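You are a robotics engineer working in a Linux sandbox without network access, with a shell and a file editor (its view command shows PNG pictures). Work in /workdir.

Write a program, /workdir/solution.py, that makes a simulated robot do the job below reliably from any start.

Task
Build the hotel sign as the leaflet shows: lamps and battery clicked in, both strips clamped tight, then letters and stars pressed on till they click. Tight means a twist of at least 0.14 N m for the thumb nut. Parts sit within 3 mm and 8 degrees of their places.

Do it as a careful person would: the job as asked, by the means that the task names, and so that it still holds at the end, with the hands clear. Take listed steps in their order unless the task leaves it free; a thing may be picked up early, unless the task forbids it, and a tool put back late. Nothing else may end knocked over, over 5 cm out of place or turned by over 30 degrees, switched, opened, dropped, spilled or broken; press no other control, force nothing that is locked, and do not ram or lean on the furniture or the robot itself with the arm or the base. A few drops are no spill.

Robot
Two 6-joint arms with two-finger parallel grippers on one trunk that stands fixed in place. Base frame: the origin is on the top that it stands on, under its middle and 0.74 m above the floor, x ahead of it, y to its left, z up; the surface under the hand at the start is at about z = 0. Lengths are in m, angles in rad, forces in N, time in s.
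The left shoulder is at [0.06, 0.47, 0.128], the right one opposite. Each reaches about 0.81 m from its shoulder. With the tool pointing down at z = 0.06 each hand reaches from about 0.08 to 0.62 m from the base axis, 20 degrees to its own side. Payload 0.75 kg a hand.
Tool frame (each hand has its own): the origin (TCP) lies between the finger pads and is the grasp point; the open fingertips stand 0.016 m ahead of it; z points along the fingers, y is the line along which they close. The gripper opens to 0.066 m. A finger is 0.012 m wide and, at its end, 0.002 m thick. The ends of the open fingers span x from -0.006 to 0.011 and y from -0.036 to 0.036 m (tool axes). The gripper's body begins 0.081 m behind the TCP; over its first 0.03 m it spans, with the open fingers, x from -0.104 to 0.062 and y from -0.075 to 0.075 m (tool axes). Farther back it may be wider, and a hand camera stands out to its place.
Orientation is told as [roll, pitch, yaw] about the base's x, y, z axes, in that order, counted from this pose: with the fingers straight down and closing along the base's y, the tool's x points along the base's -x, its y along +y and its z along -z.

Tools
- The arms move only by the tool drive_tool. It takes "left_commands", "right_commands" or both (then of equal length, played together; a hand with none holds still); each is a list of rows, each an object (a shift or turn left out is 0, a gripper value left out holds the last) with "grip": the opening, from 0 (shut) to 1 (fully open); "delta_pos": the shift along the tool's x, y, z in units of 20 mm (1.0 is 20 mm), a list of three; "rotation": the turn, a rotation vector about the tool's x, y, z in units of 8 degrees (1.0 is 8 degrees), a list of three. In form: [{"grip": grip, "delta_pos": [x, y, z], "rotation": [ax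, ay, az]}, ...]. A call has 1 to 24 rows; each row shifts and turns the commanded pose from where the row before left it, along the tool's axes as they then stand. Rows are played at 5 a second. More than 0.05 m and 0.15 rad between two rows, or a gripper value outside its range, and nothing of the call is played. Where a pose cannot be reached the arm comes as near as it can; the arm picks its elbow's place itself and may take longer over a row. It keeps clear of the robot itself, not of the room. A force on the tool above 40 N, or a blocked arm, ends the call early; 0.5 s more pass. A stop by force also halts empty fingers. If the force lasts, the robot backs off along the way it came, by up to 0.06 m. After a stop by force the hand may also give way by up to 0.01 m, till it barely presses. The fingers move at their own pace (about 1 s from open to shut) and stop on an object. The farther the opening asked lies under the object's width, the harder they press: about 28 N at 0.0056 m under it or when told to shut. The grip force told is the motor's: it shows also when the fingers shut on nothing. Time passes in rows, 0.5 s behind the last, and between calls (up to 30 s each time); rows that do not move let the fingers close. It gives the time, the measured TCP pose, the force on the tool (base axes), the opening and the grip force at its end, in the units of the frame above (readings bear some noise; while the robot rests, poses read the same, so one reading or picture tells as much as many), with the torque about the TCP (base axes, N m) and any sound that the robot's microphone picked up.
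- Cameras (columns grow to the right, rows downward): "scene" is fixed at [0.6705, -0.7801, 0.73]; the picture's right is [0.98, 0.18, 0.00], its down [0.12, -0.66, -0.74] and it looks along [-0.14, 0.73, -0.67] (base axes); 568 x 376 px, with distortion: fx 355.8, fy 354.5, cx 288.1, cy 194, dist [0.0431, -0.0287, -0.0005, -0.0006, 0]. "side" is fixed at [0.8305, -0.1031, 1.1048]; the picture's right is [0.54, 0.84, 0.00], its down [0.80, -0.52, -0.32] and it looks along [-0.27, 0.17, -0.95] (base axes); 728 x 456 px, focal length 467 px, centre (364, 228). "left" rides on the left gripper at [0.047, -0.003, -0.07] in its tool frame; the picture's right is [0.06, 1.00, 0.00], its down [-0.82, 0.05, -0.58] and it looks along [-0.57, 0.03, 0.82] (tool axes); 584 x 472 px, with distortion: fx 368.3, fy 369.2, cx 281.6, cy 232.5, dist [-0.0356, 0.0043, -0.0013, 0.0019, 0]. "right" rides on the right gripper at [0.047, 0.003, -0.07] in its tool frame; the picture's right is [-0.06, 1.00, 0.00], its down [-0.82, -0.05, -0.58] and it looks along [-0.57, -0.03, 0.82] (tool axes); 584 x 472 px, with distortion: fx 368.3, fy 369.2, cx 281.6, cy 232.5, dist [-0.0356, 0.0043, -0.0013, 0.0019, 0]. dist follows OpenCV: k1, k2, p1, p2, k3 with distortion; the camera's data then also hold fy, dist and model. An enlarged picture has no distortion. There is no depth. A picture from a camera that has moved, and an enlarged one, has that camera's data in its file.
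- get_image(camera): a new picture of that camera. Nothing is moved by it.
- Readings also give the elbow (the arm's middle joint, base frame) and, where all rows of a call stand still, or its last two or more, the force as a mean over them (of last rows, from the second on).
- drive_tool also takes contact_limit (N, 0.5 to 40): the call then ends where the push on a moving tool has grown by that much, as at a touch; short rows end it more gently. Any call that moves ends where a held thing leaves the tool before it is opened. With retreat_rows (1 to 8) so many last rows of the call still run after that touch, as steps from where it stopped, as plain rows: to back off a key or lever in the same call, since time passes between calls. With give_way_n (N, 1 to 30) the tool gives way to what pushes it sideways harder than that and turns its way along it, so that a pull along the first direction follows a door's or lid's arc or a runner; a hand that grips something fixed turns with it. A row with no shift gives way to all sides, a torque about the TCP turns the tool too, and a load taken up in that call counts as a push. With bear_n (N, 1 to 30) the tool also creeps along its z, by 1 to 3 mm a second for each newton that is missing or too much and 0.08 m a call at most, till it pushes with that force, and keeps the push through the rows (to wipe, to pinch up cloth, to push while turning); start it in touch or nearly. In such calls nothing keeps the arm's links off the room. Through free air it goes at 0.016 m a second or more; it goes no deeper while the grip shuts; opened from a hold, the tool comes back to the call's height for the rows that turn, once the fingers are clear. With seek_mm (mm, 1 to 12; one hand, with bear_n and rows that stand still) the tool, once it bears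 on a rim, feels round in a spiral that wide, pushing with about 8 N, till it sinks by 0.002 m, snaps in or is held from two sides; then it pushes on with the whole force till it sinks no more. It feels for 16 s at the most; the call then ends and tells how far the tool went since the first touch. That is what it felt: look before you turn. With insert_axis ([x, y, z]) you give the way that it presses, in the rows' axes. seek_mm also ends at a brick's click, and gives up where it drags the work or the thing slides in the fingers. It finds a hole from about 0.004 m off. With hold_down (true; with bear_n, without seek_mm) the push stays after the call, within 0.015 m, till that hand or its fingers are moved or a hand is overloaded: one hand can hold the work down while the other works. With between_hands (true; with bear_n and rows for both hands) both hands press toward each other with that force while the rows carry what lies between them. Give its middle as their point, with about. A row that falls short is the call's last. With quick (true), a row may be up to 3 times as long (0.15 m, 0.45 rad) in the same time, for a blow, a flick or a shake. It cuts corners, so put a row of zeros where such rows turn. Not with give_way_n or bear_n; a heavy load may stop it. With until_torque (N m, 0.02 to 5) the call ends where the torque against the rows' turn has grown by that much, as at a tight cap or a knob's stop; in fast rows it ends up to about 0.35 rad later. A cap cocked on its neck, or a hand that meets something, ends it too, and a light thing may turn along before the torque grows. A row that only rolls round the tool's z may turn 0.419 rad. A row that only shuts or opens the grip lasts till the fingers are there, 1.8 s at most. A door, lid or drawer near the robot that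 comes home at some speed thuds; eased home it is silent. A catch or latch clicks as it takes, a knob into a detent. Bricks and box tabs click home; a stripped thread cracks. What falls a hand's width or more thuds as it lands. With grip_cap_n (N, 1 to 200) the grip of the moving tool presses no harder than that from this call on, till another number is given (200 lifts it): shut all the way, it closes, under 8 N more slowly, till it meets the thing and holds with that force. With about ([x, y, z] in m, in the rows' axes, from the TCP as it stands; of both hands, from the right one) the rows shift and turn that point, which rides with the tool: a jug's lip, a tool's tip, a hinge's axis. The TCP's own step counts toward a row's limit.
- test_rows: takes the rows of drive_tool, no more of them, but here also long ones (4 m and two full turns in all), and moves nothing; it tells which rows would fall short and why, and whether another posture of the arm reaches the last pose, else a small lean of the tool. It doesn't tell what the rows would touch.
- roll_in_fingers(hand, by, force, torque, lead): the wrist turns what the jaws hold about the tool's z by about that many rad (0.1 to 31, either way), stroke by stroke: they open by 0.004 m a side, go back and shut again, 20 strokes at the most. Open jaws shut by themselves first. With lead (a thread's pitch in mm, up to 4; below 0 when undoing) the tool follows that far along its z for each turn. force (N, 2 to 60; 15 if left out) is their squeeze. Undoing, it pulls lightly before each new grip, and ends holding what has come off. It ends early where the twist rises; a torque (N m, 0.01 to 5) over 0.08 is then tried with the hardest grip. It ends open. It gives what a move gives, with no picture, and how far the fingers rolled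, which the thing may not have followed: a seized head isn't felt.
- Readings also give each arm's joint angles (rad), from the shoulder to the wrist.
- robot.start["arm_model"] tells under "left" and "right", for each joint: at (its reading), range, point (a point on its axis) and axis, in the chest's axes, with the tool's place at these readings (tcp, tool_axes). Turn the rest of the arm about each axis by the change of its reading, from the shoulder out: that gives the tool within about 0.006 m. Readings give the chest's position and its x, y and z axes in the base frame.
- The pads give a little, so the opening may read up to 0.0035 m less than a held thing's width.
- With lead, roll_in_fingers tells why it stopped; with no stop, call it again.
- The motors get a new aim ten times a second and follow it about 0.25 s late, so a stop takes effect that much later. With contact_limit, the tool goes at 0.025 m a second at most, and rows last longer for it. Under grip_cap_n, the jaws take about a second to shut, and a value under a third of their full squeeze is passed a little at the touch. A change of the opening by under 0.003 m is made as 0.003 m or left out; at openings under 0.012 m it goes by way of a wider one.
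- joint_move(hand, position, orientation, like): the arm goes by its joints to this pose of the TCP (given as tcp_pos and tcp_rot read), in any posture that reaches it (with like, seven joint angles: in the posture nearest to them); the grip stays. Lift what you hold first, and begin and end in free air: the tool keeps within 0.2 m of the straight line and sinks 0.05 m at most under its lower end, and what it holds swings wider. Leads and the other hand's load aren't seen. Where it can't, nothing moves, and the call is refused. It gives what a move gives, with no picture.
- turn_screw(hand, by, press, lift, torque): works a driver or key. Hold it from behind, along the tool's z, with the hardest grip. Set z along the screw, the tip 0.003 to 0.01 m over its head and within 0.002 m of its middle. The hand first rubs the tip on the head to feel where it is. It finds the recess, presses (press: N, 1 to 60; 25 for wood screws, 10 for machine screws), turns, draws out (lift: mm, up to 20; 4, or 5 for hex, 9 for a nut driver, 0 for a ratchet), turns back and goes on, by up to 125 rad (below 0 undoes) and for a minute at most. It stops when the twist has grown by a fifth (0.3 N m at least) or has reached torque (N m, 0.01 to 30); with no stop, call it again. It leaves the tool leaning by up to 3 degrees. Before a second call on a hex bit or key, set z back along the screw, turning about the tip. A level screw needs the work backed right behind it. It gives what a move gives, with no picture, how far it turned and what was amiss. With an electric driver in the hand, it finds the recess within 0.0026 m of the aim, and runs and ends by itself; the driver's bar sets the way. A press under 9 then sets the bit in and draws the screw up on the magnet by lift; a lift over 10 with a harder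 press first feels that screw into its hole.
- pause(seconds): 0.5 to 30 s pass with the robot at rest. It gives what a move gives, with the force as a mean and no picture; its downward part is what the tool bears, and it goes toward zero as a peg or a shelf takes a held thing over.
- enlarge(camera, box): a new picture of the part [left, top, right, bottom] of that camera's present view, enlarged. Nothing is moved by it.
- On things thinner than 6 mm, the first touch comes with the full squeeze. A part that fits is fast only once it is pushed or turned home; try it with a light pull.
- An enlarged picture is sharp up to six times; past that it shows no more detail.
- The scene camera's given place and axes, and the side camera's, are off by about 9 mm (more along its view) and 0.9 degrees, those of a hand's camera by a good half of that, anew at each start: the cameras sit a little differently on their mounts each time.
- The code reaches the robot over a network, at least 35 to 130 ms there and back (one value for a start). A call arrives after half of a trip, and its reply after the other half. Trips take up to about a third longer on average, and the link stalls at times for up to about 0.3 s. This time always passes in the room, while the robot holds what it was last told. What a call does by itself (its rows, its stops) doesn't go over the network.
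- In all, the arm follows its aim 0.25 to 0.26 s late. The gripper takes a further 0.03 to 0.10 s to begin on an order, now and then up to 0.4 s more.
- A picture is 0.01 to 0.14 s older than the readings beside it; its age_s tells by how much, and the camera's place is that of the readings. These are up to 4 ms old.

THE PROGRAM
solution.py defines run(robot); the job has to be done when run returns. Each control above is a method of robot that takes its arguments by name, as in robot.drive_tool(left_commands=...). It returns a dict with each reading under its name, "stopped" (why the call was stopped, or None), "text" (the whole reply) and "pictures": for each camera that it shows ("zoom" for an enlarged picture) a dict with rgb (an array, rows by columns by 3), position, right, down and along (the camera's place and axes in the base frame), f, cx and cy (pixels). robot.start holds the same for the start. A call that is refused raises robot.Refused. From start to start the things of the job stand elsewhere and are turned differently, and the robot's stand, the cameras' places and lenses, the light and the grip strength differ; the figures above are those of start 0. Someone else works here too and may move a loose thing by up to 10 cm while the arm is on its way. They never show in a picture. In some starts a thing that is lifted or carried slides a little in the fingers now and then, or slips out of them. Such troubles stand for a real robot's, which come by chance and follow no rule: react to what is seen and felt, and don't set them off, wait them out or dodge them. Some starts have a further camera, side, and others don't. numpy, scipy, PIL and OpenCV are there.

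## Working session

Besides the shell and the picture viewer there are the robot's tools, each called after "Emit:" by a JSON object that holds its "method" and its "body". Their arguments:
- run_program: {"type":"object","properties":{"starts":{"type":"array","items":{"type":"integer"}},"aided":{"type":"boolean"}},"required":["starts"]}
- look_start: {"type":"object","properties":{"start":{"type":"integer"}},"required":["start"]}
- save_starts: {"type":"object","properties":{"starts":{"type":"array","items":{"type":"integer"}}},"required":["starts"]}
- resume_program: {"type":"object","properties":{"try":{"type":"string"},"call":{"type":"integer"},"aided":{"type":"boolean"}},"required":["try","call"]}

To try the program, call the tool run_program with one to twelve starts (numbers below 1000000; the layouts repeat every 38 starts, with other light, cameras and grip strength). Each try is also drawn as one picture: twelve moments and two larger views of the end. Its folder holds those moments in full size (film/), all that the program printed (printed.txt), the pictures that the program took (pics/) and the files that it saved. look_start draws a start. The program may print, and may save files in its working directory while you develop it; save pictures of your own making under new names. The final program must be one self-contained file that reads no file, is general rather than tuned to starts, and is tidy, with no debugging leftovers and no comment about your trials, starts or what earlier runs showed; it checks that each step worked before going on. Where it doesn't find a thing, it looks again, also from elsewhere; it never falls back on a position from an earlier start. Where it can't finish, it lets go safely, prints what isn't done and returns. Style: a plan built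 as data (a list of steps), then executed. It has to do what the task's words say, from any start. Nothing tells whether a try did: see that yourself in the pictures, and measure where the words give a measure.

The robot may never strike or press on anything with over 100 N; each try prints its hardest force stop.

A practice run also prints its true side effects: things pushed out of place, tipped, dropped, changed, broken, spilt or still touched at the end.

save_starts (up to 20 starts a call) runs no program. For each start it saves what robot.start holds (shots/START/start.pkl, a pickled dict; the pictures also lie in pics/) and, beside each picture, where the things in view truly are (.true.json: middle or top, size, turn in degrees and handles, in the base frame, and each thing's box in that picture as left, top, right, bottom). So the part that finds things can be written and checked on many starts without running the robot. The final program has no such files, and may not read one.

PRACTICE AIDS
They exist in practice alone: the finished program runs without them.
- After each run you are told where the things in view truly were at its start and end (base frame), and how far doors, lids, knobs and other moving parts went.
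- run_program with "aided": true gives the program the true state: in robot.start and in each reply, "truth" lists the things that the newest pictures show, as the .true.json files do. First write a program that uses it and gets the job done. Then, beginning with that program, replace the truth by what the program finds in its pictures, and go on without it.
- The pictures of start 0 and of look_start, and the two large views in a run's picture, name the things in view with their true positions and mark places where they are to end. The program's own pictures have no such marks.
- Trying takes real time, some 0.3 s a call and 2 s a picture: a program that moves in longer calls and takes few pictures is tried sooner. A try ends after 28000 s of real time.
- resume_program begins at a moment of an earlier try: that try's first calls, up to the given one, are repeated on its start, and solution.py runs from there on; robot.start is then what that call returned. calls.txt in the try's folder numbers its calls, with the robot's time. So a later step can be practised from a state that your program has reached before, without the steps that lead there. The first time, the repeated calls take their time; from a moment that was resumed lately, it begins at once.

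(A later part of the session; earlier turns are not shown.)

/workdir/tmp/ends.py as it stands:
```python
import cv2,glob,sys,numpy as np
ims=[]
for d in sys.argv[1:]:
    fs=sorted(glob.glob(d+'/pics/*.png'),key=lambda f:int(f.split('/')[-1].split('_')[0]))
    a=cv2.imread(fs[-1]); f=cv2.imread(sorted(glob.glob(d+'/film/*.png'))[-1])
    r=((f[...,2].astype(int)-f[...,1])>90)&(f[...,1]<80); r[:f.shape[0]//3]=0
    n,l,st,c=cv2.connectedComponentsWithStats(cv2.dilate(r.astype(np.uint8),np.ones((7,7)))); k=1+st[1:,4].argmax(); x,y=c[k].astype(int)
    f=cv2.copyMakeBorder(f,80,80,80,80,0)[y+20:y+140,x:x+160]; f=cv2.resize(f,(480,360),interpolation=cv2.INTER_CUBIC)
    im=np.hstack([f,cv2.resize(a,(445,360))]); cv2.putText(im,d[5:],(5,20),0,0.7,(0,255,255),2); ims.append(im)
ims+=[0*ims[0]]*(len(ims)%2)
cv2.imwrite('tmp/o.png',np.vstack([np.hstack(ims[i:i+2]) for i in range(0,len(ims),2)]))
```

```bash
cd /workdir && cp -r src src_v17 && ls runs | tail -20 && wc -l src/*.py && grep -n "STEP\|TROUBLE" runs/037_start49/log.txt | head -60
```

```text
034_start68
034_start77
034_start84
034_start88
035_start42
035_start44
035_start46
035_start47
035_start48
035_start49
035_start50
035_start53
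037_start42
037_start49
037_start53
037_start54
037_start55
037_start56
037_start58
037_start60
   124 src/a_math.py
   126 src/b_shape.py
   241 src/c_view.py
   171 src/d_models.py
   320 src/e_hand.py
   338 src/f_world.py
   211 src/g_scout.py
   453 src/h_plan.py
   512 src/i_build.py
    60 src/j_run.py
  2556 total
1:STEP 0 look round call 0 t 0.0 cpu 1 MB 115
39:STEP 1 set the case within reach call 43 t 42.4 cpu 38 MB 233
75:STEP 2 click in a lamp call 83 t 114.7 cpu 46 MB 243
116:STEP 3 click in a lamp call 121 t 155.5 cpu 50 MB 243
148:STEP 4 click in a lamp call 149 t 184.0 cpu 53 MB 243
183:STEP 5 click in a lamp call 180 t 214.1 cpu 57 MB 243
212:STEP 6 set the case within reach call 205 t 239.3 cpu 60 MB 243
214:STEP 7 click in the battery call 205 t 239.3 cpu 61 MB 243
267:STEP 8 lay on the letter strip call 256 t 294.7 cpu 68 MB 243
446:!!! TROUBLE in enter the letter strip doesn't go on v175
647:!!! TROUBLE in enter the letter strip doesn't go on v268
714:STEP 9 lay on the star strip call 701 t 708.3 cpu 155 MB 243
746:STEP 10 lay on a clamp bar call 732 t 748.8 cpu 160 MB 243
802:STEP 11 lay on a clamp bar call 782 t 797.6 cpu 166 MB 243
836:STEP 12 put on a thumb nut call 812 t 829.0 cpu 170 MB 243
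891:STEP 13 tighten that nut call 864 t 895.1 cpu 177 MB 243
951:STEP 14 put on a thumb nut call 936 t 1074.5 cpu 189 MB 243
986:STEP 15 tighten that nut call 969 t 1111.5 cpu 195 MB 243
1045:STEP 16 set the case within reach call 1042 t 1301.0 cpu 207 MB 243
1047:STEP 17 press on the H call 1042 t 1301.0 cpu 208 MB 261
1088:STEP 18 press on the O call 1079 t 1340.8 cpu 216 MB 261
1130:STEP 19 press on the T call 1120 t 1390.0 cpu 222 MB 261
1167:STEP 20 press on the E call 1153 t 1426.7 cpu 229 MB 261
1202:STEP 21 press on the L call 1186 t 1465.3 cpu 235 MB 261
1259:STEP 22 press on the star call 1239 t 1526.0 cpu 244 MB 261
1288:STEP 23 press on the star call 1264 t 1552.5 cpu 248 MB 261
1353:STEP 24 press on the star call 1327 t 1627.9 cpu 261 MB 261
1449:STEP 25 take the hands away call 1421 t 1727.7 cpu 283 MB 261
```

```bash
cd /workdir && export PYTHONPATH=$PYTHONPATH:.:tmp && python3 tmp/ends.py runs/037_start* && cat mk.sh
```

```text
#!/bin/bash
cd /workdir; cat src/[a-m]_*.py exp/dbg.py "$@" > solution.py; python3 -m py_compile solution.py
```

View /workdir/tmp/o.png

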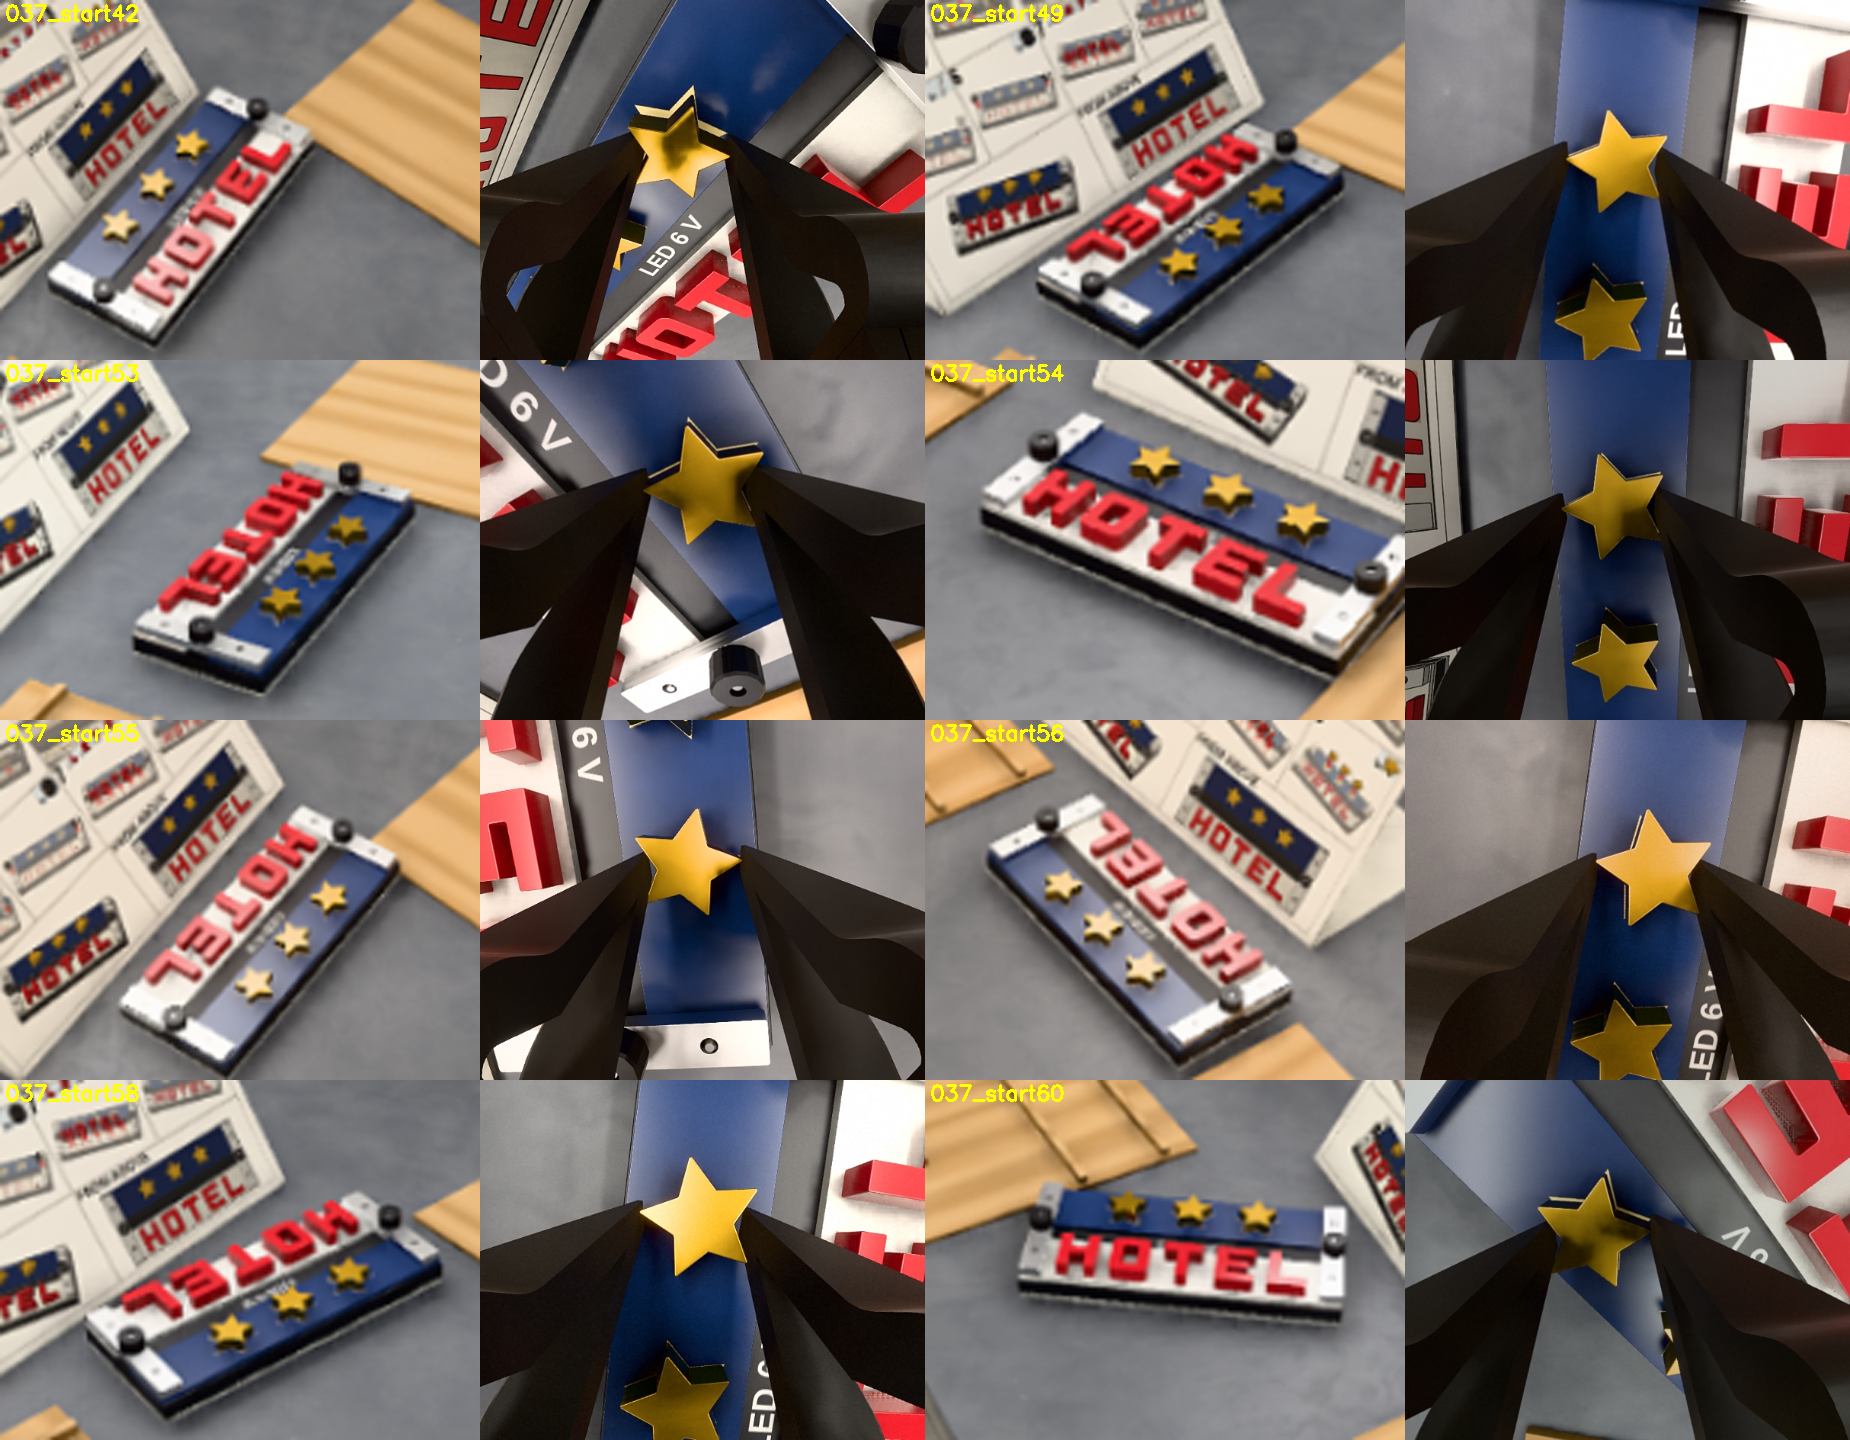

